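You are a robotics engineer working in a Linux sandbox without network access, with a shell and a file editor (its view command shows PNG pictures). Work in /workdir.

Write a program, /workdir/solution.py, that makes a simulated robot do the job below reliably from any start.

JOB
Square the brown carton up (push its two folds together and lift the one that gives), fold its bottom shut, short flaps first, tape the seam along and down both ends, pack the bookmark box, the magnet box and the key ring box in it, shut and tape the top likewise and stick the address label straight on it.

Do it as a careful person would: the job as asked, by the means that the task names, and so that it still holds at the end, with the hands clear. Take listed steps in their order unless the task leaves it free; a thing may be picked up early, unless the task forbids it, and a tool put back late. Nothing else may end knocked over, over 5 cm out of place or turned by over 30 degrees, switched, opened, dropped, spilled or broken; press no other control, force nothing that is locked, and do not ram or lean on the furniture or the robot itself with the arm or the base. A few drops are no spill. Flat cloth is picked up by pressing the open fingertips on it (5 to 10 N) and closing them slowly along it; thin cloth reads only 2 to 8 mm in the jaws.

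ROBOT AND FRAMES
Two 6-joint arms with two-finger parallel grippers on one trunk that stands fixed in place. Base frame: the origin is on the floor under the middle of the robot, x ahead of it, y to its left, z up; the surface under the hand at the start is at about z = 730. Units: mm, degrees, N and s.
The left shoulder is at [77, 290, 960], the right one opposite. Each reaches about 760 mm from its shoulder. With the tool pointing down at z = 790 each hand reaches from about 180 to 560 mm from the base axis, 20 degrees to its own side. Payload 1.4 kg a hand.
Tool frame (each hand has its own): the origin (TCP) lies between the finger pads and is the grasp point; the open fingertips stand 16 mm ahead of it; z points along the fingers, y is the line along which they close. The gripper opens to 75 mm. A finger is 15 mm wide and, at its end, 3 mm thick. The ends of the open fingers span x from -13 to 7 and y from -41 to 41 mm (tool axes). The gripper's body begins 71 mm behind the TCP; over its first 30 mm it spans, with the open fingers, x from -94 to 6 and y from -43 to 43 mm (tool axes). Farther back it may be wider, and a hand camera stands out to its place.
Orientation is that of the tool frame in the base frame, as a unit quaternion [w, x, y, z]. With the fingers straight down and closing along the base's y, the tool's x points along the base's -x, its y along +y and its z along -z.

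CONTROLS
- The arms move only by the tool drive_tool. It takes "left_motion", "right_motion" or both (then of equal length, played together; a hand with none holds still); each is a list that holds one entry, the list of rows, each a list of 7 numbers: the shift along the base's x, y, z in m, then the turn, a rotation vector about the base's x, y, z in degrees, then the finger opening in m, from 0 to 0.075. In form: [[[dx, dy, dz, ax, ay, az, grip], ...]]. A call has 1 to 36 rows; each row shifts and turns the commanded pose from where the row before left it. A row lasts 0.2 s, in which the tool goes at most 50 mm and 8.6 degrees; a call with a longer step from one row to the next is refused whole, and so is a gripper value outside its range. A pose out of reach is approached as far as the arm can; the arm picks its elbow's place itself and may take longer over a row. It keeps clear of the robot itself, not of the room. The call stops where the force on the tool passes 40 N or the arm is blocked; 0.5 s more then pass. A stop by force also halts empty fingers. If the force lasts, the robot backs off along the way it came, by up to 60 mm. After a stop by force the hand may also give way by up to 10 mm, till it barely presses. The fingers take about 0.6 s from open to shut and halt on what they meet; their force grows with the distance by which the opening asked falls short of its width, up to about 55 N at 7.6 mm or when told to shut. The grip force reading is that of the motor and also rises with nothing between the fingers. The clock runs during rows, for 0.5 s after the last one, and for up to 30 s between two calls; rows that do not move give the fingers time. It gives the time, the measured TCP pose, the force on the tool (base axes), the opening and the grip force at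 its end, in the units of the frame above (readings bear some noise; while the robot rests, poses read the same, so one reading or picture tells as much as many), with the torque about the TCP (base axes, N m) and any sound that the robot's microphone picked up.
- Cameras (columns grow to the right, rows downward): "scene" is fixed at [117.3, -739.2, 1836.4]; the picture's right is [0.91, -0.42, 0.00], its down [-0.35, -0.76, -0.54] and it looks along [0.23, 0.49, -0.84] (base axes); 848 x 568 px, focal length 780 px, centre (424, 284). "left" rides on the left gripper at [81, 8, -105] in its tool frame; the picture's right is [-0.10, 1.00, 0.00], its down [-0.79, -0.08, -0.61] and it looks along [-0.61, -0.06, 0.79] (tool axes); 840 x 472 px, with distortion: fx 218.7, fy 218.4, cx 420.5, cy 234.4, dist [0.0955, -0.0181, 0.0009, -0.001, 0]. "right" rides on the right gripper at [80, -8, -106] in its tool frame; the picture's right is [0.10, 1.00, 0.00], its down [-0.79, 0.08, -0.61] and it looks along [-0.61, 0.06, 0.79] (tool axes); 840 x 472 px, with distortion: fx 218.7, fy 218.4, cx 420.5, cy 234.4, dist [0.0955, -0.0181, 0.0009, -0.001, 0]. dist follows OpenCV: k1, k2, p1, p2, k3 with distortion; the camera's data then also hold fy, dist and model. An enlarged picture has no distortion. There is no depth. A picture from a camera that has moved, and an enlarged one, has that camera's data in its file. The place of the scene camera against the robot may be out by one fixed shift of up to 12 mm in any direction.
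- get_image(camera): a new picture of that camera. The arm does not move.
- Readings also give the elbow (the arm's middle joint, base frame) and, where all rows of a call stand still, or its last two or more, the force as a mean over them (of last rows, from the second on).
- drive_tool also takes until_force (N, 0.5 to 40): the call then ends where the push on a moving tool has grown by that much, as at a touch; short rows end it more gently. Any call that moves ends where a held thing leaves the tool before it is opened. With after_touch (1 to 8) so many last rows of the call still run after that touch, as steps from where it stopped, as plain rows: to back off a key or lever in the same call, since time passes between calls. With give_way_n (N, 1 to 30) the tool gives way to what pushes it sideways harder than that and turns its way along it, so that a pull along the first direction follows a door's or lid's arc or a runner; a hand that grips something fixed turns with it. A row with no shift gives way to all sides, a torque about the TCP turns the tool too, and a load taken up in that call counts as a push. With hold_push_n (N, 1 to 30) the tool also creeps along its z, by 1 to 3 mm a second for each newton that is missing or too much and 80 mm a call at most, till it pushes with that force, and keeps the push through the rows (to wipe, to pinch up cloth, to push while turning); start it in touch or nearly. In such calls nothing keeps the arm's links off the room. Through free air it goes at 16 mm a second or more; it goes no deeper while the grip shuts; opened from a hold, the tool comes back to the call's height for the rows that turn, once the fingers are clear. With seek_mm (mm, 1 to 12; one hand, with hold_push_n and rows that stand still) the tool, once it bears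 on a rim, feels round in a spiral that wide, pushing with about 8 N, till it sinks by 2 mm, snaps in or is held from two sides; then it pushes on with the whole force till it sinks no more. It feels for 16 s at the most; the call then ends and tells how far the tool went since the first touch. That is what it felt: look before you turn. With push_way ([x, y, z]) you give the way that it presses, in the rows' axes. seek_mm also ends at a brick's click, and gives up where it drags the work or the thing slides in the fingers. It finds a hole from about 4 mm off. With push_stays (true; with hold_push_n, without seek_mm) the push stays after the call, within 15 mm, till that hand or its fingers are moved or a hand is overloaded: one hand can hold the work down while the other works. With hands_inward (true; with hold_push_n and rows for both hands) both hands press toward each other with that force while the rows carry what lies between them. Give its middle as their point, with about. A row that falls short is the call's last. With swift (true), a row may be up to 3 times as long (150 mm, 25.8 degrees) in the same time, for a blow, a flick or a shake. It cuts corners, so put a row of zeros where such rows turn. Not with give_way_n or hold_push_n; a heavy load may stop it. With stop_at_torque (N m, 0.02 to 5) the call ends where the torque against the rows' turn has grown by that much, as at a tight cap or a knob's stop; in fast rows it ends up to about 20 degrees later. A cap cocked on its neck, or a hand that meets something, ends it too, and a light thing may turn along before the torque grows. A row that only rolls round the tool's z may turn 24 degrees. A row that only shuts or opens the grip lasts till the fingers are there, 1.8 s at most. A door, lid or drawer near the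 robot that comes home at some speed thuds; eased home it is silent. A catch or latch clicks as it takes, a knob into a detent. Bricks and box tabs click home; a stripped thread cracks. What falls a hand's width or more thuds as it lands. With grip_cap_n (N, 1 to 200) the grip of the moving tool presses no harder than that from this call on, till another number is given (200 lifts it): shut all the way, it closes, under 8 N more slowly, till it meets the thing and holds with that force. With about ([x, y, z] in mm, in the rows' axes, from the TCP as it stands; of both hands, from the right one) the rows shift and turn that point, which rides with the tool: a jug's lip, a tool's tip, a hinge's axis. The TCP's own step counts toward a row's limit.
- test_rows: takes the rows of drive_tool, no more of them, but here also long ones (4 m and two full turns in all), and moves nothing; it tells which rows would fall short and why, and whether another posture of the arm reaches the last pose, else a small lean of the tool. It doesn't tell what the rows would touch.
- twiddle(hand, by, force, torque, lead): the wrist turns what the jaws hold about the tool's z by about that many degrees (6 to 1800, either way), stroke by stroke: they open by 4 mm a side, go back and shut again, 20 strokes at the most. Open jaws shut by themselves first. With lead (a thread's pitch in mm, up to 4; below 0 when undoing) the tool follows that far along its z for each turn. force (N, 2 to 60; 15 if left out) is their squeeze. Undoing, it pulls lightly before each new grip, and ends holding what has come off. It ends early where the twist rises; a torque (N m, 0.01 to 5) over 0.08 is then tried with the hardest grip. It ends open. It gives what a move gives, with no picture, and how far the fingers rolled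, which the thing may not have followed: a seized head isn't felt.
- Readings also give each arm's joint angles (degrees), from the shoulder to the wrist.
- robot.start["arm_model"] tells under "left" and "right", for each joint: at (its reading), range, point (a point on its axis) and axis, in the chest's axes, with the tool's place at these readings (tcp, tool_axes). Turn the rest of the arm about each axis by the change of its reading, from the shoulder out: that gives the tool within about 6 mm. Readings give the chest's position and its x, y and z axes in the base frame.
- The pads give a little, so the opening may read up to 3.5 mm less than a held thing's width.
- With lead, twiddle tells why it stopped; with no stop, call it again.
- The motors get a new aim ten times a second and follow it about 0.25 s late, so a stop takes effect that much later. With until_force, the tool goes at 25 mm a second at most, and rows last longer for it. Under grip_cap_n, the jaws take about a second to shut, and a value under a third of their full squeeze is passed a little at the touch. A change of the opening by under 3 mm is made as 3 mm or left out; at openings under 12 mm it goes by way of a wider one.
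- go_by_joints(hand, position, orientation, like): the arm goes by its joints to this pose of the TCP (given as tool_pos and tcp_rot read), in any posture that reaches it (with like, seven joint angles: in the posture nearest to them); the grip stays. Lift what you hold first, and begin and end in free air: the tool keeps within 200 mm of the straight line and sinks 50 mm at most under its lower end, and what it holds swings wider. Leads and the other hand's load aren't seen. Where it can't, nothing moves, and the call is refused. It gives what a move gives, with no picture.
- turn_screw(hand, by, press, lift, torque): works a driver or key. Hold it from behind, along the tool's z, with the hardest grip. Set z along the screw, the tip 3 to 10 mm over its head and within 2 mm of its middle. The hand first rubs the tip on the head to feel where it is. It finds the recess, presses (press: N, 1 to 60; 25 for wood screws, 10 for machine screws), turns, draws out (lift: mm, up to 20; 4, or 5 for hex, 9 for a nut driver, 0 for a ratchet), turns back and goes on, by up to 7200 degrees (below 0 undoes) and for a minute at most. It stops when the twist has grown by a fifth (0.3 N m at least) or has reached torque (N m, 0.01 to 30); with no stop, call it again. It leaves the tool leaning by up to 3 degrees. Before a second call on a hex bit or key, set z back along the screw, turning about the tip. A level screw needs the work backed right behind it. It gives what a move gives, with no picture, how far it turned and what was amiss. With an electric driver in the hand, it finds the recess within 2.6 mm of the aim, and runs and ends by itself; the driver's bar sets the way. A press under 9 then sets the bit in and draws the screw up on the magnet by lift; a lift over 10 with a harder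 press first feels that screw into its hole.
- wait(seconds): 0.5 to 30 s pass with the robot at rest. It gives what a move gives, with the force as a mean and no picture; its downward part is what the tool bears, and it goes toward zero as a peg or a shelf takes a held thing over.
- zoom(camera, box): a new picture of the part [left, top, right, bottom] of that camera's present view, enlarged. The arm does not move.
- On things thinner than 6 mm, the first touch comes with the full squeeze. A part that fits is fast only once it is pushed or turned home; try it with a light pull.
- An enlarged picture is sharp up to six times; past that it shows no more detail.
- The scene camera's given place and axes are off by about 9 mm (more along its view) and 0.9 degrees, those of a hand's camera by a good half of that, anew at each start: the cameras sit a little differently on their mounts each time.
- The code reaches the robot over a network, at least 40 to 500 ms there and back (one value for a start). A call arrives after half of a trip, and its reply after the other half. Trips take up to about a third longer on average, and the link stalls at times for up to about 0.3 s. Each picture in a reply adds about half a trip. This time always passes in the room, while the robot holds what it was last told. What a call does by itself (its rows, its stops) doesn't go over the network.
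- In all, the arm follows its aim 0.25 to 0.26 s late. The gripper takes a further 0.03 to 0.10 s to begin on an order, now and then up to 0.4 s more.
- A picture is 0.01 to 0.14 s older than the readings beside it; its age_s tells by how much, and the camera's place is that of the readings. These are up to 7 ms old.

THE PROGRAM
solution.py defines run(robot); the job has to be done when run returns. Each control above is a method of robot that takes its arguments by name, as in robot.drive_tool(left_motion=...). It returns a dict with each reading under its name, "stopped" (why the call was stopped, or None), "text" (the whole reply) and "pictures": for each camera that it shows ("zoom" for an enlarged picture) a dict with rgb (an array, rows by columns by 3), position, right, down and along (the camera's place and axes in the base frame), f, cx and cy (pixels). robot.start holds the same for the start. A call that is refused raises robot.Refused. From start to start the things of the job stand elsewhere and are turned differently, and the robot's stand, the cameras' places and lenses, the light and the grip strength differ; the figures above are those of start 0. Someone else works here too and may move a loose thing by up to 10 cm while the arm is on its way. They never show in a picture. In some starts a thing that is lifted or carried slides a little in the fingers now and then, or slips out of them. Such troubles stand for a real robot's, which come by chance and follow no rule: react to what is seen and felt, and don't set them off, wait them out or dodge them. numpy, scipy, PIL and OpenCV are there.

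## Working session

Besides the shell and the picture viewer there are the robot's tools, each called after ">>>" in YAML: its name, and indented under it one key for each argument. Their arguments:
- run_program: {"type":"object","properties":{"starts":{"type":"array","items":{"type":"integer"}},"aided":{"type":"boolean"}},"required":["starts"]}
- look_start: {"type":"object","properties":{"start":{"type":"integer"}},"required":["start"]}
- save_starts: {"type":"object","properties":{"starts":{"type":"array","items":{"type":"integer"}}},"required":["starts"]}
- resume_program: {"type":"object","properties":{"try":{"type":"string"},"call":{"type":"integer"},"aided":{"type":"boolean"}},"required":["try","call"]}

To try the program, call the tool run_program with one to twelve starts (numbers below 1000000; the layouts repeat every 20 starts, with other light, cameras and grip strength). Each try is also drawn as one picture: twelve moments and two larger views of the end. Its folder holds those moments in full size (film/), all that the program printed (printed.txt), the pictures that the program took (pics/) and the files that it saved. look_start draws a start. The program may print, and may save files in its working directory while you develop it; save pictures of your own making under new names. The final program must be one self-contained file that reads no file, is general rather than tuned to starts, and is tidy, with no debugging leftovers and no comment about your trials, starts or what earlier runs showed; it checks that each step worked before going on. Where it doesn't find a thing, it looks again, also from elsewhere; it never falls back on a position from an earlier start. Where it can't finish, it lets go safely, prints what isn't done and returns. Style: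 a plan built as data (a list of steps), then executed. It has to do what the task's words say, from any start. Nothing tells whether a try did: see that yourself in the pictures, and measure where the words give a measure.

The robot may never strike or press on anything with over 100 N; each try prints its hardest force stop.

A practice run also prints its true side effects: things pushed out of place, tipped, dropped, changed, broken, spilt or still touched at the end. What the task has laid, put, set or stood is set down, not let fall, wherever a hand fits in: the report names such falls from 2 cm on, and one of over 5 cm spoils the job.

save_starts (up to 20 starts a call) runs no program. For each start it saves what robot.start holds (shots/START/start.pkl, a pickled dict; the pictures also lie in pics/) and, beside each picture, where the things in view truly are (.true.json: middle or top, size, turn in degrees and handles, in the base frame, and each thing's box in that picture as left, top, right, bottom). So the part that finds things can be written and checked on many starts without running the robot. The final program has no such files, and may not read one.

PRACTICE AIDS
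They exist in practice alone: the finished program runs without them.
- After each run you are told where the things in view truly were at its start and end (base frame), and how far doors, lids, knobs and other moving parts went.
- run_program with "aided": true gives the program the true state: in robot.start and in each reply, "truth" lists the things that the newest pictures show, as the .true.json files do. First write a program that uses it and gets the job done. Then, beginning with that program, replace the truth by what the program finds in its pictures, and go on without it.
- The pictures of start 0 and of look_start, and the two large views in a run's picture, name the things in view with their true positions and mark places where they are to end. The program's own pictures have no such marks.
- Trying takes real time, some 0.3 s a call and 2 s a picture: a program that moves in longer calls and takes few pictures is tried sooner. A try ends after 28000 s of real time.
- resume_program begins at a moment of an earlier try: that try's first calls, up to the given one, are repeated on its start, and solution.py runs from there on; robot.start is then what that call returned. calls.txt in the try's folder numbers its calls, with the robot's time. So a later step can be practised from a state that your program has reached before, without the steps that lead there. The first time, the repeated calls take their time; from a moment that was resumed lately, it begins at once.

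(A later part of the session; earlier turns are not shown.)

View /workdir/w/a.png

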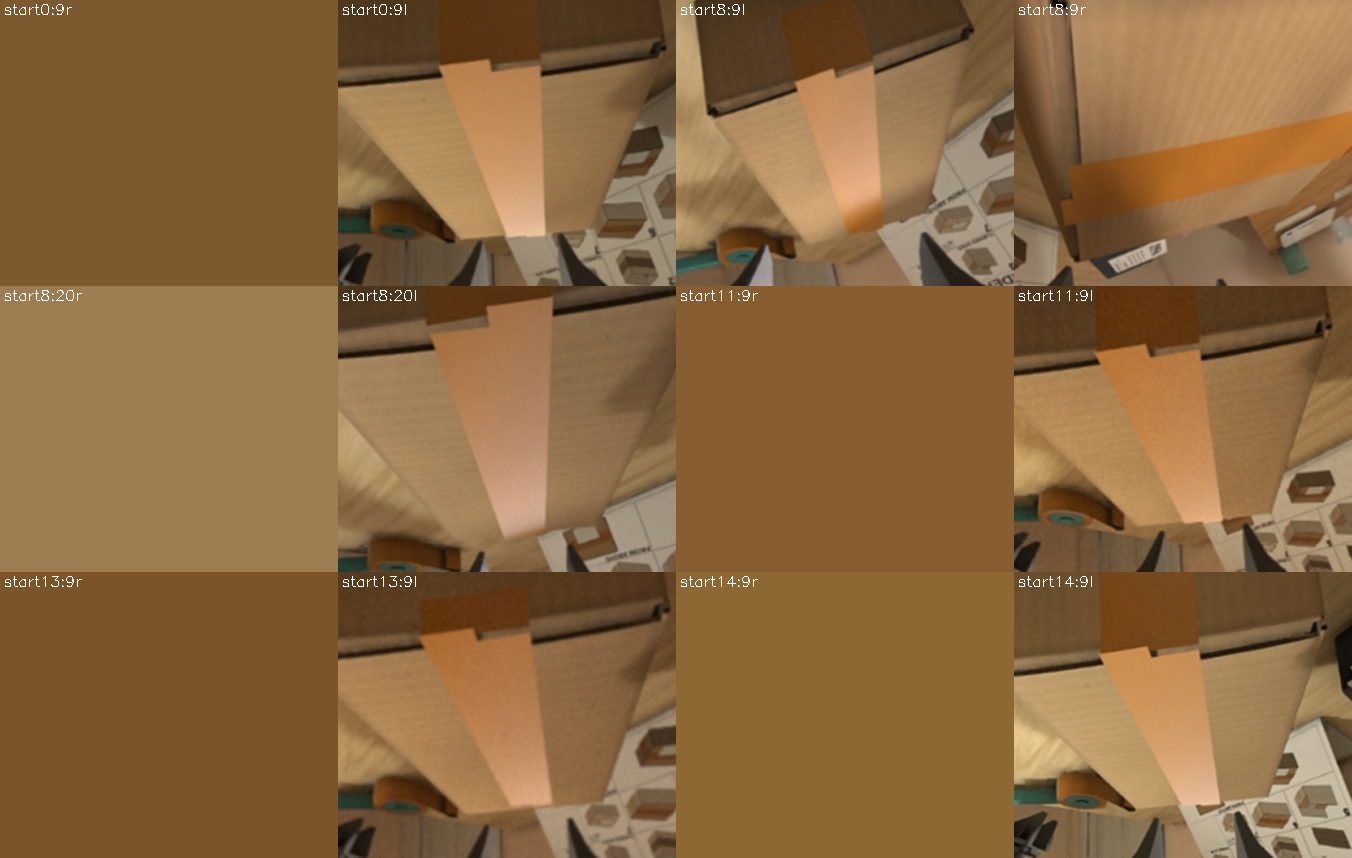

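```bash
cd /workdir; wc -l fin/*.py; cat fin/j_tape.py
```

```text
   243 fin/a_geometry.py
   424 fin/b_rig.py
   254 fin/c_sight.py
   318 fin/d_things.py
   253 fin/e_find.py
   228 fin/f_job.py
   216 fin/g_clear.py
   322 fin/h_open.py
   250 fin/i_fold.py
   142 fin/j_tape.py
   145 fin/k_turn.py
    98 fin/l_pack.py
   113 fin/m_label.py
   105 fin/z_plan.py
  3111 total


# ---------------------------------------------------------------- taping

GUN_UPRIGHT = rz(-90) @ np.array([[0, 1, 0], [0, 0, -1], [-1, 0, 0]])
Stop = namedtuple("Stop", "along height pitch against force", defaults=(None, 0.0))
Stop.__doc__ = "A place of the gun's roller along the seam and over the top, the gun's pitch, and what it bears on."
RIGHT_END, TOP, LEFT_END = (0, 1, 0), (0, 0, -1), (0, -1, 0)
BESIDE = Stop(-200, 30, 5)
SET_ON = [Stop(-165, -30, 5), Stop(-150, -42, 2), Stop(-135, -42, 2)]
UP_THE_END = [Stop(-128, -42, 2, RIGHT_END), *(Stop(-125, height, 2, RIGHT_END, 4) for height in (-42, -28, -14))]
FIRST_HALF = [Stop(along, 11.5, 10, TOP, 7) for along in (-78, -45, -15, 15)]
SECOND_HALF = [Stop(along, 11.5, pitch, TOP, 7) for along, pitch in ((40, 20), (62, 30), (84, 40), (100, 48))]
DOWN_THE_END = [Stop(116, 11.5, 50, TOP, 5), Stop(138, 11.5, 50, TOP, 4), Stop(138, -2, 50), Stop(135, -14, 50),
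                *(Stop(125, height, 50, LEFT_END, 4) for height in (-14, -28, -44)), Stop(140, -44, 50, LEFT_END)]
TEAR_OFF = [Stop(along, -42, pitch) for along, pitch in
            ((160, 45), (175, 35), (190, 25), (200, 20), (210, 15), (220, 10), (230, 10), (240, 10))] + [Stop(240, 40, 10)]


def roller_aim(held, carton, stop):
    """The aim that brings the gun, as it lies in the hand, to a stop."""
    rotation = carton.rotation @ GUN_UPRIGHT @ rz(stop.pitch)
    gun = Gun(carton.at(0, stop.along, 52.7 + stop.height) - rotation @ GUN_ROLLER, rotation)
    return replace(held.aim_for(gun), at=held.at(*GUN_ROLLER), push=stop.force * carton.rotation @ (stop.against or NO_PUSH))


def anchor(carton, up=0, out=0):
    """The left fingertips on the far flap, where they keep the carton from sliding."""
    return tip_at(carton.at(56 + 55 * out, -15 + 45 * out, 55.7 + up), carton.rotation @ leaning(-120, 60))


def taping_ease(job, carton, floor):
    held = job.things[GUN].seen_from(working_grasp(job.things[GUN]))
    stops = (BESIDE, SET_ON[1], UP_THE_END[-1], SECOND_HALF[-1], DOWN_THE_END[1], DOWN_THE_END[-1], *TEAR_OFF[-2:])
    moments = [{RIGHT: roller_aim(held, carton, stop), "cargo": {RIGHT: held}} for stop in stops]
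    moments += [{LEFT: aim} for aim in (near_press(carton, 90, 5), anchor(carton, 37, 1), anchor(carton, 70))]
    moments.append({LEFT: anchor(carton), RIGHT: roller_aim(held, carton, DOWN_THE_END[3]), "cargo": {RIGHT: held}})
    return min(job.rig.ease(moments, [CARTON, GUN], floor), carton_ease(job, long_moments(carton), between(job.carton, carton, 2), floor))


def taping_place(job):
    spots = nearest_first(both_ways(15, 3), both_ways(20, 3), both_ways(5, 2))
    return choose((job.carton.placed(vec(410 + x, -100 + y, 0), 46 + yaw) for x, y, yaw in spots),
                  partial(taping_ease, job), "tape the carton", enough=16)


def roll(job, stops):
    """Takes the gun through the stops, at each making up for what it is off, except against the carton."""
    arm = job.rig[RIGHT]
    for stop in stops:
        job.rig.move({RIGHT: roller_aim(arm.cargo, job.carton, stop)}, speed=8, turn=4)
        if norm(arm.here().point - arm.aim.point) > 28:
            raise Trouble("the tape gun has caught on something")
        arm.correct(0.7, job.carton.rotation @ (stop.against or NO_PUSH))


def climb(job):
    """Raises the roller, which bears on the right end, until it rolls over the edge onto the top."""
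    arm = job.rig[RIGHT]
    for height in range(0, 26, 5):
        job.rig.move({RIGHT: roller_aim(arm.cargo, job.carton, Stop(-125, height, 2, RIGHT_END, 3.5))}, speed=3)
        if (arm.here().point - arm.aim.point) @ job.carton.rotation[:, 1] > 14:
            return
    raise Trouble("the tape gun's roller does not get over the edge")


def lay_tape(job):
    """Runs one strip up the right end, along the seam and down the left end, and tears it off."""
    rig, carton = job.rig, job.carton
    job.holding = False
    rig.brace(LEFT)
    rig.heard.clear()
    roll(job, SET_ON + UP_THE_END)
    climb(job)
    roll(job, FIRST_HALF)
    clear = rig[LEFT].aim.up(30)
    rig.move({LEFT: rig[LEFT].aim.up(0)}, speed=4, loose=True)
    rig.move({LEFT: clear}, {LEFT: clear.moved(carton.rotation @ (70, 20, 15))}, {LEFT: anchor(carton, 37, 1)}, loose=True)
    roll(job, SECOND_HALF)
    rig.move({LEFT: anchor(carton, 27)}, {LEFT: anchor(carton, 3)})
    rig.move({LEFT: anchor(carton).pushing(-13 * UP)}, speed=5)
    roll(job, DOWN_THE_END)
    rig.move({LEFT: anchor(carton, 70)})
    job.park(LEFT)
    job.carton = replace(carton.folded(**dict.fromkeys(SIDES, 90)), taped=True)
    job.sealed = "snap" not in rig.heard
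    roll(job, TEAR_OFF)


def hold_flaps(job):
    """Brings the left hand back onto the long flaps, whether a faulty strip keeps them down or not."""
    if not job.carton.taped:
        return fold_longs(job)
    job.approach(CARTON, {LEFT: near_press(job.carton, 90, 80)})
    job.rig.move({LEFT: near_press(job.carton, 90, 20)})
    job.rig.settle(LEFT)
    job.rig.move({LEFT: near_press(job.carton, 90, 4)}, {LEFT: near_press(job.carton, 90, 4, 12)}, speed=4)
    job.holding = True


def tape(job):
    rig = job.rig
    if not job.sealed:
        if not job.holding:
            hold_flaps(job)
        ready_gun(job)
        pick_gun(job, working_grasp)
        rig.move({RIGHT: rig[RIGHT].aim.up(90)}, speed=15)
        rig.travel({RIGHT: roller_aim(rig[RIGHT].cargo, job.carton, BESIDE)}, speed=30)
        rig.settle(RIGHT)
        job.sight_load(RIGHT, HANDS)
        lay_tape(job)
        put_back(job, RIGHT)


def bare(carton, views, face, spots):
    """How many of the spots on a face are seen to be no more orange than the card on either side of them."""
    points = np.array([[carton.at(*spot) + across * carton.rotation[:, 0] for spot in spots] for across in (0, 50, -50)])
    contrast = np.full(len(spots), -np.inf)
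    for view in views:
        colours, valid = view.sample(view.colours(), points)
        valid = valid.all(0) & (unit(view.centre - points[0]) @ carton.rotation @ face < -0.2)
        contrast[valid] = np.maximum(contrast, (colours[0] - colours[1:].mean(0)) @ (0, 1, 0.15))[valid]
    return int((np.isfinite(contrast) & (contrast < 0.09)).sum())


def check_tape(job):
    """Looks at the strip from both ends. Where part of it is missing, the seam is taped again."""
    tape(job)
    carton, views = job.carton, []
    for hand, eye in ((LEFT, (-20, 240, 220)), (RIGHT, (-150, -230, 200))):
        job.park(OTHER[hand])
        views.append(job.view_from(hand, carton.at(*eye), carton.at(0, 60 * SIDE[hand], 30)))
    if not job.accept(CARTON, locate(carton, views, job.screens(CARTON), {"x": 21, "y": 21, "yaw": 12}, ["shear"])):
        job.find(CARTON, RIGHT, afresh=True)
    faces = {"top": (TOP, [(0, along, 52.7) for along in range(-102, 103, 6)]),
             **{f"{hand} end": (face, [(0, 113.4 * SIDE[hand], height) for height in range(42, 21, -4)])
                for hand, face in ((LEFT, LEFT_END), (RIGHT, RIGHT_END))}}
    missing = [name for name, face in faces.items() if bare(job.carton, views, *face) > 1]
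    if missing or not job.carton.taped:
        job.sealed = False
        raise Trouble(f"tape is missing on the {' and the '.join(missing or ['flaps'])}")
```

```bash
cd /workdir; cat fin/a_geometry.py fin/b_rig.py
```

```text
"""Makes up a flat carton, packs three boxes in it, tapes it shut and labels it.

The arms first calibrate themselves from what their cameras see. After that every
place is a true place in the base frame (mm, degrees, N), found with the hand cameras.
"""
import itertools
import math
import re
from collections import namedtuple
from contextlib import contextmanager
from dataclasses import dataclass, field, replace
from functools import cached_property, partial

import cv2
import numpy as np
from scipy import sparse
from scipy.spatial.distance import cdist
from scipy.spatial.transform import Rotation

LEFT, RIGHT = "left", "right"
HANDS = (LEFT, RIGHT)
SIDE = {LEFT: 1, RIGHT: -1}
OTHER = {LEFT: RIGHT, RIGHT: LEFT}
TABLE_Z = 730.0


class Trouble(Exception):
    """A step did not go as it should."""


class Blocked(Trouble):
    """There is no way to a goal."""


class Moved(Trouble):
    """A thing is not where the step was planned for."""


# ---------------------------------------------------------------- geometry

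def vec(*values):
    return np.array(values, float)


UP = vec(0, 0, 1)


def norm(v):
    return float(np.linalg.norm(v))


def unit(v):
    v = np.asarray(v, float)
    return v / np.linalg.norm(v, axis=-1, keepdims=True)


def cos_sin(angle):
    return math.cos(math.radians(angle)), math.sin(math.radians(angle))


def rx(angle):
    c, s = cos_sin(angle)
    return np.array([[1, 0, 0], [0, c, -s], [0, s, c]])


def ry(angle):
    c, s = cos_sin(angle)
    return np.array([[c, 0, s], [0, 1, 0], [-s, 0, c]])


def rz(angle):
    c, s = cos_sin(angle)
    return np.array([[c, -s, 0], [s, c, 0], [0, 0, 1]])


def spin(turn):
    """The rotation matrix of a rotation vector."""
    return cv2.Rodrigues(np.radians(np.asarray(turn, float)))[0]


def turn_of(rotation):
    """The rotation vector of a rotation matrix."""
    return np.degrees(Rotation.from_matrix(rotation).as_rotvec())


def heading(v):
    return math.degrees(math.atan2(v[1], v[0]))


def wrap(angle, about=0.0, period=360.0):
    """The equivalent angle that lies nearest to `about`."""
    return about + (angle - about + period / 2) % period - period / 2


def axes(z, x):
    """The frame with this z whose x is nearest to the one given."""
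    z = unit(z)
    x = unit(x - z * np.dot(x, z))
    return np.column_stack([x, np.cross(z, x), z])


def leaning(toward, tilt=0.0, roll=0.0):
    """Fingers down, their tips leaning toward a heading; at roll 0 the camera trails."""
    return rz(toward) @ ry(180 - tilt) @ rz(roll)


def sideways(toward, dip, camera_side):
    """Fingers along a heading and dipping, one above the other; +1 has the camera on their left."""
    return leaning(toward, 90 - dip, 90 * camera_side)


def at_height(point, z):
    return vec(point[0], point[1], z)


Block = namedtuple("Block", "centre rotation half")


def block(centre, rotation, half):
    return Block(np.asarray(centre, float), np.asarray(rotation, float), np.asarray(half, float))


def spanning(low, high):
    low, high = vec(*low), vec(*high)
    return block((low + high) / 2, np.eye(3), (high - low) / 2)


def stacked(blocks):
    return Block(*map(np.array, zip(*blocks)))


def gaps(points, solids):
    """Signed distances from stacked blocks (rows) to points (columns)."""
    d = np.abs((points - solids.centre[:, None]) @ solids.rotation) - solids.half[:, None]
    return np.sqrt((np.maximum(d, 0) ** 2).sum(-1)) + np.minimum(d.max(-1), 0)


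def best(options, score, enough=math.inf):
    """The best option and its score; score(option, floor) may give up below the floor."""
    winner, floor = None, -math.inf
    for option in options:
        value = score(option, floor)
        if value > floor:
            winner, floor = option, value
            if floor >= enough:
                break
    return winner, floor


# ---------------------------------------------------------------- kinematics

SHOULDER = {LEFT: vec(60, 300, 960), RIGHT: vec(60, -300, 960)}
LIMITS = np.array([[-148, 173], [-88, 118], [2, 175], [-88, 88], [2, 178], [-118, 118]], float)
STIFFNESS = vec(300, 300, 280, 17, 15, 12)  # N m per radian, of the motors
TIP = vec(3, 0, 16)  # the end of the shut fingers, in the tool frame
Chain = namedtuple("Chain", "axes points frames tcp rotation")


def chain(hand, q, shift=0.0, tilt=np.eye(3)):
    """Joint axes, points on them, link frames and the tool's pose; the shoulder may be shifted and tilted."""
    s, p1 = -SIDE[hand], SHOULDER[hand] + shift
    f1 = tilt @ rz(s * q[0])
    f2 = f1 @ ry(q[1])
    f3 = f2 @ ry(q[2] - 90)
    f4 = f3 @ ry(q[3])
    f5 = f4 @ rz(s * (90 - q[4]))
    f6 = f5 @ rx(s * q[5])
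    p2 = p1 + 20 * f1[:, 0]
    p3 = p2 + 264 * f2[:, 2]
    p4 = p3 + 245 * f3[:, 0] + 60 * f3[:, 2]
    p5 = p4 + 74 * f4[:, 0]
    rotation = f6[:, ::-1] * [-1, 1, 1]
    return Chain(np.array([s * f1[:, 2], f1[:, 1], f1[:, 1], f1[:, 1], -s * f4[:, 2], s * f5[:, 0]]),
                 np.array([p1, p2, p3, p4, p5, p5]), (f1, f2, f3, f4, f5),
                 p5 + rotation @ (44, 0, 166.3), rotation)


def forward(hand, q):
    return chain(hand, q)[3:]


def inverse(hand, tcp, rotation):
    """Joint angles for a pose (None out of reach) and their least margin to a limit."""
    s = -SIDE[hand]
    wrist = tcp - rotation @ (44, 0, 166.3) - SHOULDER[hand]
    swing = heading(wrist)
    wrist, z = rz(-swing) @ wrist, rz(-swing) @ rotation[:, 2]
    pitch = math.degrees(math.atan2(-z[2], z[0]))
    yaw = math.degrees(math.asin(min(1.0, max(-1.0, z[1]))))
    c, si = cos_sin(pitch)
    out, high = wrist[0] - 20 - 74 * c, wrist[2] + 74 * si
    upper, fore, span = 264, math.hypot(245, 60), math.hypot(out, high)
    c = (span ** 2 - upper ** 2 - fore ** 2) / (2 * upper * fore)
    if abs(c) > 1:
        return None, -10 - abs(span - upper - fore) / 3
    bend = math.acos(c)
    q2 = math.degrees(math.atan2(out, high) - math.atan2(fore * math.sin(bend), upper + fore * c))
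    q3 = math.degrees(bend + math.atan2(60, 245))
    rest = (rz(swing) @ ry(pitch) @ rz(yaw)).T @ rotation[:, 1]
    q = vec(s * swing, q2, q3, wrap(pitch - q2 - q3 + 90), 90 - s * yaw, s * heading(rest[1:]))
    return q, min((q - LIMITS[:, 0]).min(), (LIMITS[:, 1] - q).min(), math.degrees(bend))


def joint_torques(links, point, force, joints=6):
    """What a force at a point of the arm does to the joints before it (N m)."""
    x, y, z = force
    torque = (links.axes * ((point - links.points) @ np.array([[0, -z, y], [z, 0, -x], [-y, x, 0]]))).sum(1) / 1000
    torque[joints:] = 0
    return torque


def weight_torques(hand, q):
    links = chain(hand, q)
    p = links.points
    parts = ((13, (p[1] + p[2]) / 2, 2), (9, (p[2] + p[3]) / 2, 3), (4.5, (p[3] + p[4]) / 2, 4),
             (4, p[4], 5), (7, links.tcp + links.rotation @ (-36, 0, -95), 6))
    return sum(joint_torques(links, point, -weight * UP, joints) for weight, point, joints in parts)


@dataclass
class ArmModel:
    """How an arm and its camera truly lie, against what is read."""
    hand: str
    mount_at: np.ndarray
    mount_axes: np.ndarray
    offsets: np.ndarray = field(default_factory=lambda: np.zeros(6))
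    flex: np.ndarray = field(default_factory=lambda: vec(0, 0.07, 0.02, 0.4, 0.7, 0.1))
    shift: np.ndarray = field(default_factory=lambda: np.zeros(3))
    tilt: np.ndarray = field(default_factory=lambda: ry(-0.9))

    def links(self, q):
        return chain(self.hand, q, self.shift, self.tilt)

    def inverse(self, tcp, rotation):
        shoulder = SHOULDER[self.hand]
        return inverse(self.hand, shoulder + (tcp - shoulder - self.shift) @ self.tilt, self.tilt.T @ rotation)

    def error(self, q):
        return self.offsets + self.flex * weight_torques(self.hand, q)

    def camera(self, q_read):
        tcp, rotation = self.links(q_read + self.error(q_read))[3:]
        return tcp + rotation @ self.mount_at, rotation @ self.mount_axes


# ---------------------------------------------------------------- the arms

NO_PUSH = vec(0, 0, 0)
FINGER = np.array([[x, 1.5 + (16 - z) * 0.13, z, 1.5 + (16 - z) * 0.13] for z in (14, 7, -2, -13, -27, -44, -63)
                   for x in np.linspace(4, -11 - (16 - z) * 0.9, 3 + (16 - z) // 20)])
GRIPPER = np.array([[x, y, -86, 17] for x in (-80, -56, -32, -8) for y in (-29, 0, 29)]
                   + [[-2, y, -68, 12] for y in (-24, 0, 24)]
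                   + [[-44, 0, -122, 34], [0, 0, -118, 14], [30, 0, -118, 14], [58, 0, -116, 14]], float)
TOOL_BALLS, ARM_BALLS = 2 * len(FINGER) + len(GRIPPER) + 1, 16
ARMS_APART = 20  # what the robot itself wants between its arms, beyond their bulk
SLIGHT = (7, 3)  # by so many mm and degrees a row may fall short
REACH_PER_DEGREE = vec(9, 9, 6, 4.5, 3.2, 2.2)
PLATE_FRONT, PLATE_Z = 161, (796, 860)  # the plate on which the arms stand
ROBOT_BODY = [spanning((-160, -420, PLATE_Z[0]), (PLATE_FRONT, 420, PLATE_Z[1])), spanning((-80, -45, 850), (10, 45, 1900)),
              spanning((-140, -150, 0), (95, 150, 800)), *(spanning((10, y - 50, 850), (112, y + 50, 980)) for y in (300, -300))]
OWN_BODY = stacked(ROBOT_BODY)


@dataclass(frozen=True)
class Aim:
    """Where a hand is to be, and with what force it is to push there at a point of the tool."""
    tcp: np.ndarray
    rotation: np.ndarray
    grip: float
    push: np.ndarray = field(default_factory=NO_PUSH.copy)
    at: np.ndarray = field(default_factory=TIP.copy)

    @property
    def point(self):
        return self.tcp + self.rotation @ self.at

    def moved(self, shift):
        return replace(self, tcp=self.tcp + shift, push=NO_PUSH)

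    def up(self, height):
        return self.moved(height * UP)

    def back(self, length):
        return self.moved(-length * self.rotation[:, 2])

    def gripping(self, grip):
        return replace(self, grip=grip)

    def pushing(self, force):
        return replace(self, push=np.asarray(force, float))

    def toward(self, other, share):
        def mix(a, b):
            return a + (b - a) * share
        rotation = spin(turn_of(other.rotation @ self.rotation.T) * share) @ self.rotation
        return Aim(mix(self.tcp, other.tcp), rotation, other.grip, mix(self.push, other.push), mix(self.at, other.at))


def tip_at(point, rotation, grip=0.0, at=TIP):
    return Aim(point - rotation @ at, rotation, grip, at=at)


def balls(hand, links, grip, cargo=None):
    """The bulk of an arm, as rows of x, y, z and radius."""
    finger = FINGER + (0, grip / 2, 0, 0)
    tool = [finger, finger * (1, -1, 1, 1), GRIPPER, [[84, 8 * SIDE[hand], -110, 22]]]
    tool = np.vstack(tool if cargo is None else tool + [cargo.bulk])
    tool[:, :3] = tool[:, :3] @ links.rotation.T + links.tcp
    _, shoulder, elbow, forearm_end, wrist, _ = links.points
    along, motor = links.frames[2][:, 0], links.frames[3][:, 2]
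    arm = [(*wrist, 35), (*(wrist + 60 * motor), 40), (*((wrist + forearm_end) / 2 + 20 * motor), 32), (*elbow, 58)]
    arm += [(*(forearm_end - d * along), 38 if d in (0, 240) else 34) for d in range(0, 241, 40)]
    arm += [(*(shoulder + (elbow - shoulder) * share), 42) for share in (0, 0.2, 0.4, 0.6, 0.8)]
    return np.vstack([tool, arm])


def apart(a, b):
    return (cdist(a[:, :3], b[:, :3]) - a[:, 3:] - b[:, 3]).min()


class Arm:
    """One arm: its model, what it was last told, and what it holds."""

    def __init__(self, hand, start):
        picture = start["pictures"][hand]
        self.hand, self.reading = hand, start
        tcp, rotation = self.sent = self.read_pose()
        facing = axes(np.array(picture["along"]), np.array(picture["right"]))
        self.model = ArmModel(hand, rotation.T @ (picture["position"] - tcp), rotation.T @ facing)
        self.trim = np.zeros(6)
        self.cargo = None  # what it holds, in the tool frame
        self.aim = Aim(tcp, rotation, 75.0)
        self.aim = self.here()

    def read(self, name):
        return self.reading[f"{self.hand}_{name}"]

    def read_pose(self):
        w, x, y, z = self.read("tcp_rot")
        return vec(*self.read("tool_pos")), Rotation.from_quat([x, y, z, w]).as_matrix()

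    def read_joints(self):
        return vec(*self.read("joint angles"))[[0, 1, 3, 4, 5, 6]]

    def loaded_joints(self):
        """The joints as read, less what the links bend under the load and the push."""
        q = self.read_joints()
        return q - self.model.flex * self.torques(q, self.aim)

    def joints(self):
        q = self.loaded_joints()
        return q + self.model.error(q)

    def pose(self, q=None):
        return self.model.links(self.joints() if q is None else q)[3:]

    def here(self):
        """The aim that asks for nothing but the present pose."""
        return Aim(*self.pose(), self.aim.grip, at=self.aim.at)

    def gap(self):
        return self.read("finger_gap")

    def bulk(self, q=None, grip=None):
        links = self.model.links(self.joints() if q is None else q)
        return balls(self.hand, links, self.gap() if grip is None else grip, self.cargo)

    def room(self, q, grip, own, solids):
        """The distance of the arm's bulk from the solids, and from the robot's body as the robot itself reckons it."""
        least = (gaps(own[:-5, :3], solids) - own[:-5, 3]).min()
        if (gaps(own[:-5, :3], OWN_BODY) - own[:-5, 3]).min() > 50:
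            return least
        read = balls(self.hand, chain(self.hand, q - self.model.error(q)), grip)[:-5]
        return min(least, (gaps(read[:, :3], OWN_BODY) - read[:, 3]).min() - 2)

    def solve(self, aim):
        """True joint angles for an aim, and how many degrees they stay off the limits."""
        q, margin = self.model.inverse(aim.tcp, aim.rotation)
        if q is None:
            return None, margin
        q_read = q - self.model.offsets
        return q, min((q_read - LIMITS[:, 0]).min(), (LIMITS[:, 1] - q_read).min(), q[2] - 18)

    def torques(self, q, aim):
        """What the joints have to bear for the load and the push."""
        links = self.model.links(q)
        torque = joint_torques(links, aim.point, aim.push)
        if self.cargo is not None:
            torque += joint_torques(links, self.cargo.carried(aim).at(*self.cargo.balance), self.cargo.weight * UP)
        return torque

    def command(self, aim):
        """The pose to ask for, so that the hand truly gets to the aim."""
        q, margin = self.solve(aim)
        if margin < -4:
            raise Trouble(f"the {self.hand} hand can't reach {aim.tcp.round()}")
        give = self.torques(q, aim) * (np.degrees(1 / STIFFNESS) + self.model.flex)
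        return forward(self.hand, q - self.model.error(q) + self.trim + give)

    def correct(self, share, blocked=NO_PUSH):
        """Trims the command by a share of what the hand is off, except along a blocked direction."""
        aim = self.aim.moved(blocked * np.dot(self.here().point - self.aim.point, blocked))
        wanted = self.solve(aim)[0]
        if wanted is not None:
            self.trim = self.trim + share * (wanted - self.joints())


class Rig:
    """Moves the arms in true coordinates, round the things that stand in the room."""

    def __init__(self, robot):
        self.robot = robot
        self.arms = {hand: Arm(hand, robot.start) for hand in HANDS}
        self.things = {}
        self.heard = []
        self.random = np.random.default_rng(0)

    def __getitem__(self, hand):
        return self.arms[hand]

    def solids(self, *without, extra=()):
        standing = [b for name, thing in self.things.items() if name not in without for b in thing.blocks()]
        return stacked(ROBOT_BODY + standing + list(extra))

    def take_reading(self, reply):
        for arm in self.arms.values():
            arm.reading = {name: value for name, value in reply.items() if name.startswith(arm.hand + "_")}
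        self.heard += re.findall(r"[a-z]+", " ".join(re.findall(r"heard: (.*)", reply["text"])))

    # -- straight moves

    def send(self, tracks, **options):
        """Plays equally long lists of aims. Gives the reason for a stop, if any."""
        poses = {hand: [self[hand].sent] + [self[hand].command(aim) for aim in track] for hand, track in tracks.items()}
        count = len(next(iter(tracks.values())))
        plan = []
        for i in range(count):
            ends = {hand: (Aim(*poses[hand][i], 0), Aim(*poses[hand][i + 1], tracks[hand][i].grip)) for hand in tracks}
            parts = max(rows_between(a, b, 49, 8.5) for a, b in ends.values())
            plan += [(i, {hand: a.toward(b, (k + 1) / parts) for hand, (a, b) in ends.items()}) for k in range(parts)]
        for first in range(0, len(plan), 36):
            batch = plan[first:first + 36]
            lines = {hand: [Aim(*self[hand].sent, 0)] + [row[hand] for _, row in batch] for hand in tracks}
            motions = {f"{hand}_motion": [[row_of(a, b) for a, b in zip(line, line[1:])]]
                       for hand, line in lines.items()}
            reply = self.robot.drive_tool(**motions, **options)
            self.take_reading(reply)
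            stop = reply["stopped"] or next((line for line in reply["text"].splitlines() if "out of reach" in line), None)
            shortfalls = np.array(re.findall(r"short by ([0-9.]+) mm and ([0-9.]+) degrees", reply["text"]), float)
            slight = not reply["stopped"] and len(shortfalls) and (shortfalls <= SLIGHT).all()
            for hand, line in lines.items():
                self.book(self[hand], line, tracks[hand][batch[-1][0]], stop if not slight or f"{hand} hand" in stop else None)
                self[hand].aim = tracks[hand][batch[-1][0]] if slight else self[hand].aim
            if stop and not slight:
                for hand in set(HANDS) - set(tracks):
                    self[hand].sent = self[hand].read_pose()
                return stop
        return None

    def brace(self, hand):
        """A stop slackens the idle hand too: this takes its push or its load up again."""
        if any(self[hand].aim.push) or self[hand].cargo is not None:
            self.send({hand: [self[hand].aim]})

    @staticmethod
    def book(arm, line, aim, stop):
        """Notes where a call has left the commanded pose."""
        if not stop:
            arm.sent, arm.aim = (line[-1].tcp, line[-1].rotation), aim
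            return
        arm.sent = arm.read_pose()
        if "on the row's line" in stop:
            spots = [a.toward(b, share) for a, b in zip(line, line[1:]) for share in np.linspace(0, 1, 11)]
            nearest = min(spots, key=lambda spot: norm(spot.tcp - arm.sent[0]))
            arm.sent = nearest.tcp, nearest.rotation
        arm.aim = aim
        arm.aim = arm.here()

    def move(self, *steps, speed=25, turn=7, touch=None, loose=False, **options):
        """Goes straight through the steps, each a dict of aims by hand; speed and turn are per row.

        With touch (N) it ends at a touch and tells whether there was one. With loose, it goes on
        when something that lay between the fingers leaves them.
        """
        latest = {hand: self[hand].aim for step in steps for hand in step}
        tracks = {hand: [] for hand in latest}
        for step in steps:
            goal = {**latest, **step}
            count = max(rows_between(latest[hand], goal[hand], speed, turn) for hand in goal)
            for hand in goal:
                tracks[hand] += [latest[hand].toward(goal[hand], (i + 1) / count) for i in range(count)]
            latest = goal
        if touch:
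            options["until_force"] = touch
        stop, idle = self.send(tracks, **options), set(HANDS) - set(tracks)
        while stop and loose and "left the tool" in stop:
            for hand in idle:
                self.brace(hand)
            done = int(np.argmin(sum(cdist([self[hand].aim.tcp], [aim.tcp for aim in track])[0]
                                     for hand, track in tracks.items())))
            done = min(done + 1, len(next(iter(tracks.values()))) - 1)
            tracks = {hand: track[done:] for hand, track in tracks.items()}
            stop = self.send(tracks, **options)
        if stop and not (touch and "as much as was asked" in stop):
            raise Trouble(stop.split(";")[0])
        for hand in idle if stop else ():
            self.brace(hand)
        return bool(stop)

    def grip(self, hands, opening, force=200):
        """Opens or shuts the fingers where they are."""
        step = {hand: self[hand].aim.gripping(opening) for hand in hands}
        self.move(step, loose=True, grip_cap_n=force)

    def settle(self, *hands):
        """Makes up for friction in the joints, until the hands are at their aims."""
        for _ in range(2):
            off = [hand for hand in hands if rows_between(self[hand].here(), self[hand].aim, 1.2, 0.7) > 1]
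            if not off:
                return
            for hand in off:
                self[hand].correct(0.85)
            self.move({hand: self[hand].aim for hand in off})

    def feel_down(self, hand, depth, force=4):
        """Lowers the hand to a touch and gives the aim there."""
        if not self.move({hand: self[hand].aim.up(-depth)}, speed=4, touch=force):
            raise Trouble(f"the {hand} hand found nothing under it")
        return self[hand].aim

    # -- moves through free air

    def clearance(self, hand, q, grip, solids, other):
        own = self[hand].bulk(q, grip)
        return min(self[hand].room(q, grip, own, solids), apart(own, other) - ARMS_APART)

    def ease(self, moments, without=(), floor=-math.inf):
        """The least margin over some moments, in mm to anything; a degree to a joint's limit counts as 3.

        A moment is a dict of aims by hand. Under "at" it may have a thing that the fingertips work on:
        to that and to the table, the fingers may come the nearer the nearer their tips are. Under
        "cargo" it may have what the hands hold, by hand.
        """
        least, solved = math.inf, []
        for moment in moments:
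            joints = {}
            for hand in moment.keys() & HANDS:
                joints[hand], margin = self[hand].solve(moment[hand])
                least = min(least, 3 * margin if margin > 0 else margin - 200)
                if least <= floor or joints[hand] is None:
                    return least
            solved.append((moment, joints))
        solids, table = self.solids("table", *without), self.things["table"].blocks()
        for moment, joints in solved:
            worked, bulks = stacked(table + (moment["at"].blocks() if "at" in moment else [])), []
            for hand, q in joints.items():
                aim = moment[hand]
                own = balls(hand, self[hand].model.links(q), aim.grip, moment.get("cargo", {}).get(hand))
                depth = np.linalg.norm(((own[:, :3] - aim.tcp) @ aim.rotation - TIP)[:, ::2], axis=1)
                depth[TOOL_BALLS:len(own) - ARM_BALLS] = 0
                close = (gaps(own[:, :3], worked).min(0) - own[:, 3]) * np.maximum(1, 90 / np.maximum(depth, 1))
                least = min(least, close[depth > 26].min(), self[hand].room(q, aim.grip, own, solids))
                bulks.append(own)
            if len(bulks) > 1:
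                least = min(least, apart(*bulks))
            if least <= floor:
                break
        return least

    def route(self, hand, goal, solids, other, distance, room=28.0):
        """Joint angles of a way that keeps clear of everything and ends at that distance from the other arm, or None."""
        arm = self[hand]
        low, high = LIMITS.T + arm.model.offsets + [[1], [-1]]
        first, (last, margin) = np.clip(arm.joints(), low, high), arm.solve(goal)
        grip = max(goal.grip, arm.gap())
        if margin < -1 or apart(arm.bulk(last, grip), other) < distance:
            return None
        ends = [(q, self.clearance(hand, q, grip, solids, other) - 3) for q in (first, last)]

        def free(a, b):
            count = math.ceil(span(a, b) / 18)
            for i in self.random.permutation(count):
                q = a + (b - a) * (i + 1) / count
                needed = min(room, *(least + 0.08 * span(q, end) for end, least in ends))
                if self.clearance(hand, q, grip, solids, other) < needed:
                    return False
            return True

        def sample(spread):
            q = first + (last - first) * self.random.random() + spread * (self.random.normal(size=6) * 20 - (0, 12, 0, 0, 0, 0))
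            return np.clip(q, np.maximum(low, (-95, -60, 25, -88, 2, -118)), np.minimum(high, (100, 90, 165, 88, 178, 118)))

        return connect(first, last, free, sample)

    def travel(self, goals, without=(), speed=42):
        """Takes the hands to their goals through free air, one after the other."""
        solids = self.solids(*without)
        for order in itertools.permutations(goals):
            bulks, routes = {hand: self[hand].bulk() for hand in HANDS}, {}
            for hand in order:
                routes[hand] = self.route(hand, goals[hand], solids, bulks[OTHER[hand]], 0 if hand == order[-1] else 45)
                if routes[hand] is None:
                    break
                bulks[hand] = self[hand].bulk(routes[hand][-1], goals[hand].grip)
            else:
                for hand, route in routes.items():
                    self.follow(hand, route, goals[hand], speed)
                return
        raise Blocked(f"no free way for the {' and '.join(goals)} hand")

    def follow(self, hand, route, goal, speed):
        arm, track = self[hand], []
        for a, b in zip(route, route[1:]):
            spots = [Aim(*arm.pose(a + (b - a) * share), goal.grip) for share in np.linspace(0, 1, 9)]
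            count = math.ceil(sum(max(norm(u.tcp - v.tcp) / speed, norm(turn_of(u.rotation @ v.rotation.T)) * 5.4 / speed)
                                  for u, v in zip(spots, spots[1:])) + 1e-6)
            track += [Aim(*arm.pose(a + (b - a) * (i + 1) / count), goal.grip) for i in range(count)]
            track.append(track[-1])
        track[-1] = goal
        arm.trim = np.zeros(6)
        stop = self.send({hand: track})
        if stop:
            raise (Blocked if "the other arm" in stop else Trouble)(stop.split(";")[0])
        if arm.cargo is None and rows_between(Aim(*arm.sent, 0), Aim(*arm.read_pose(), 0), 3, 1.5) > 1:
            arm.sent = arm.read_pose()
            self.move({hand: goal})


def rows_between(a, b, speed, turn):
    angle = norm(turn_of(b.rotation @ a.rotation.T))
    return max(1, math.ceil(max(norm(b.tcp - a.tcp) / speed, angle / turn) - 1e-6))


def row_of(a, b):
    return [*((b.tcp - a.tcp) / 1000).tolist(), *turn_of(b.rotation @ a.rotation.T).tolist(), float(b.grip) / 1000]


def span(a, b):
    """Roughly how far an arm sweeps between two sets of joint angles (mm)."""
    return norm((a - b) * REACH_PER_DEGREE)


def connect(first, last, free, sample, tries=500):
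    """Grows a tree of free moves from each end until they meet, then cuts the corners."""
    if free(first, last):
        return [first, last]
    trees = [[first]], [[last]]

    def nearest(tree, q):
        return min(tree, key=lambda branch: span(branch[-1], q))

    for attempt in range(tries):
        side, q = attempt % 2, sample(min(2.0, 0.4 + attempt / 100))
        branch = nearest(trees[side], q)
        q = branch[-1] + (q - branch[-1]) * min(1, (120 if attempt % 4 > 1 else 400) / max(span(q, branch[-1]), 1))
        if not free(branch[-1], q):
            continue
        trees[side].append(branch + [q])
        rest = nearest(trees[1 - side], q)
        if free(q, rest[-1]):
            way = branch + [q] + rest[::-1]
            way, short, i = way[::-1] if side else way, [first], 0
            while i < len(way) - 1:
                i = next(j for j in range(len(way) - 1, i, -1) if j == i + 1 or free(way[i], way[j]))
                short.append(way[i])
            return short
    return None
```

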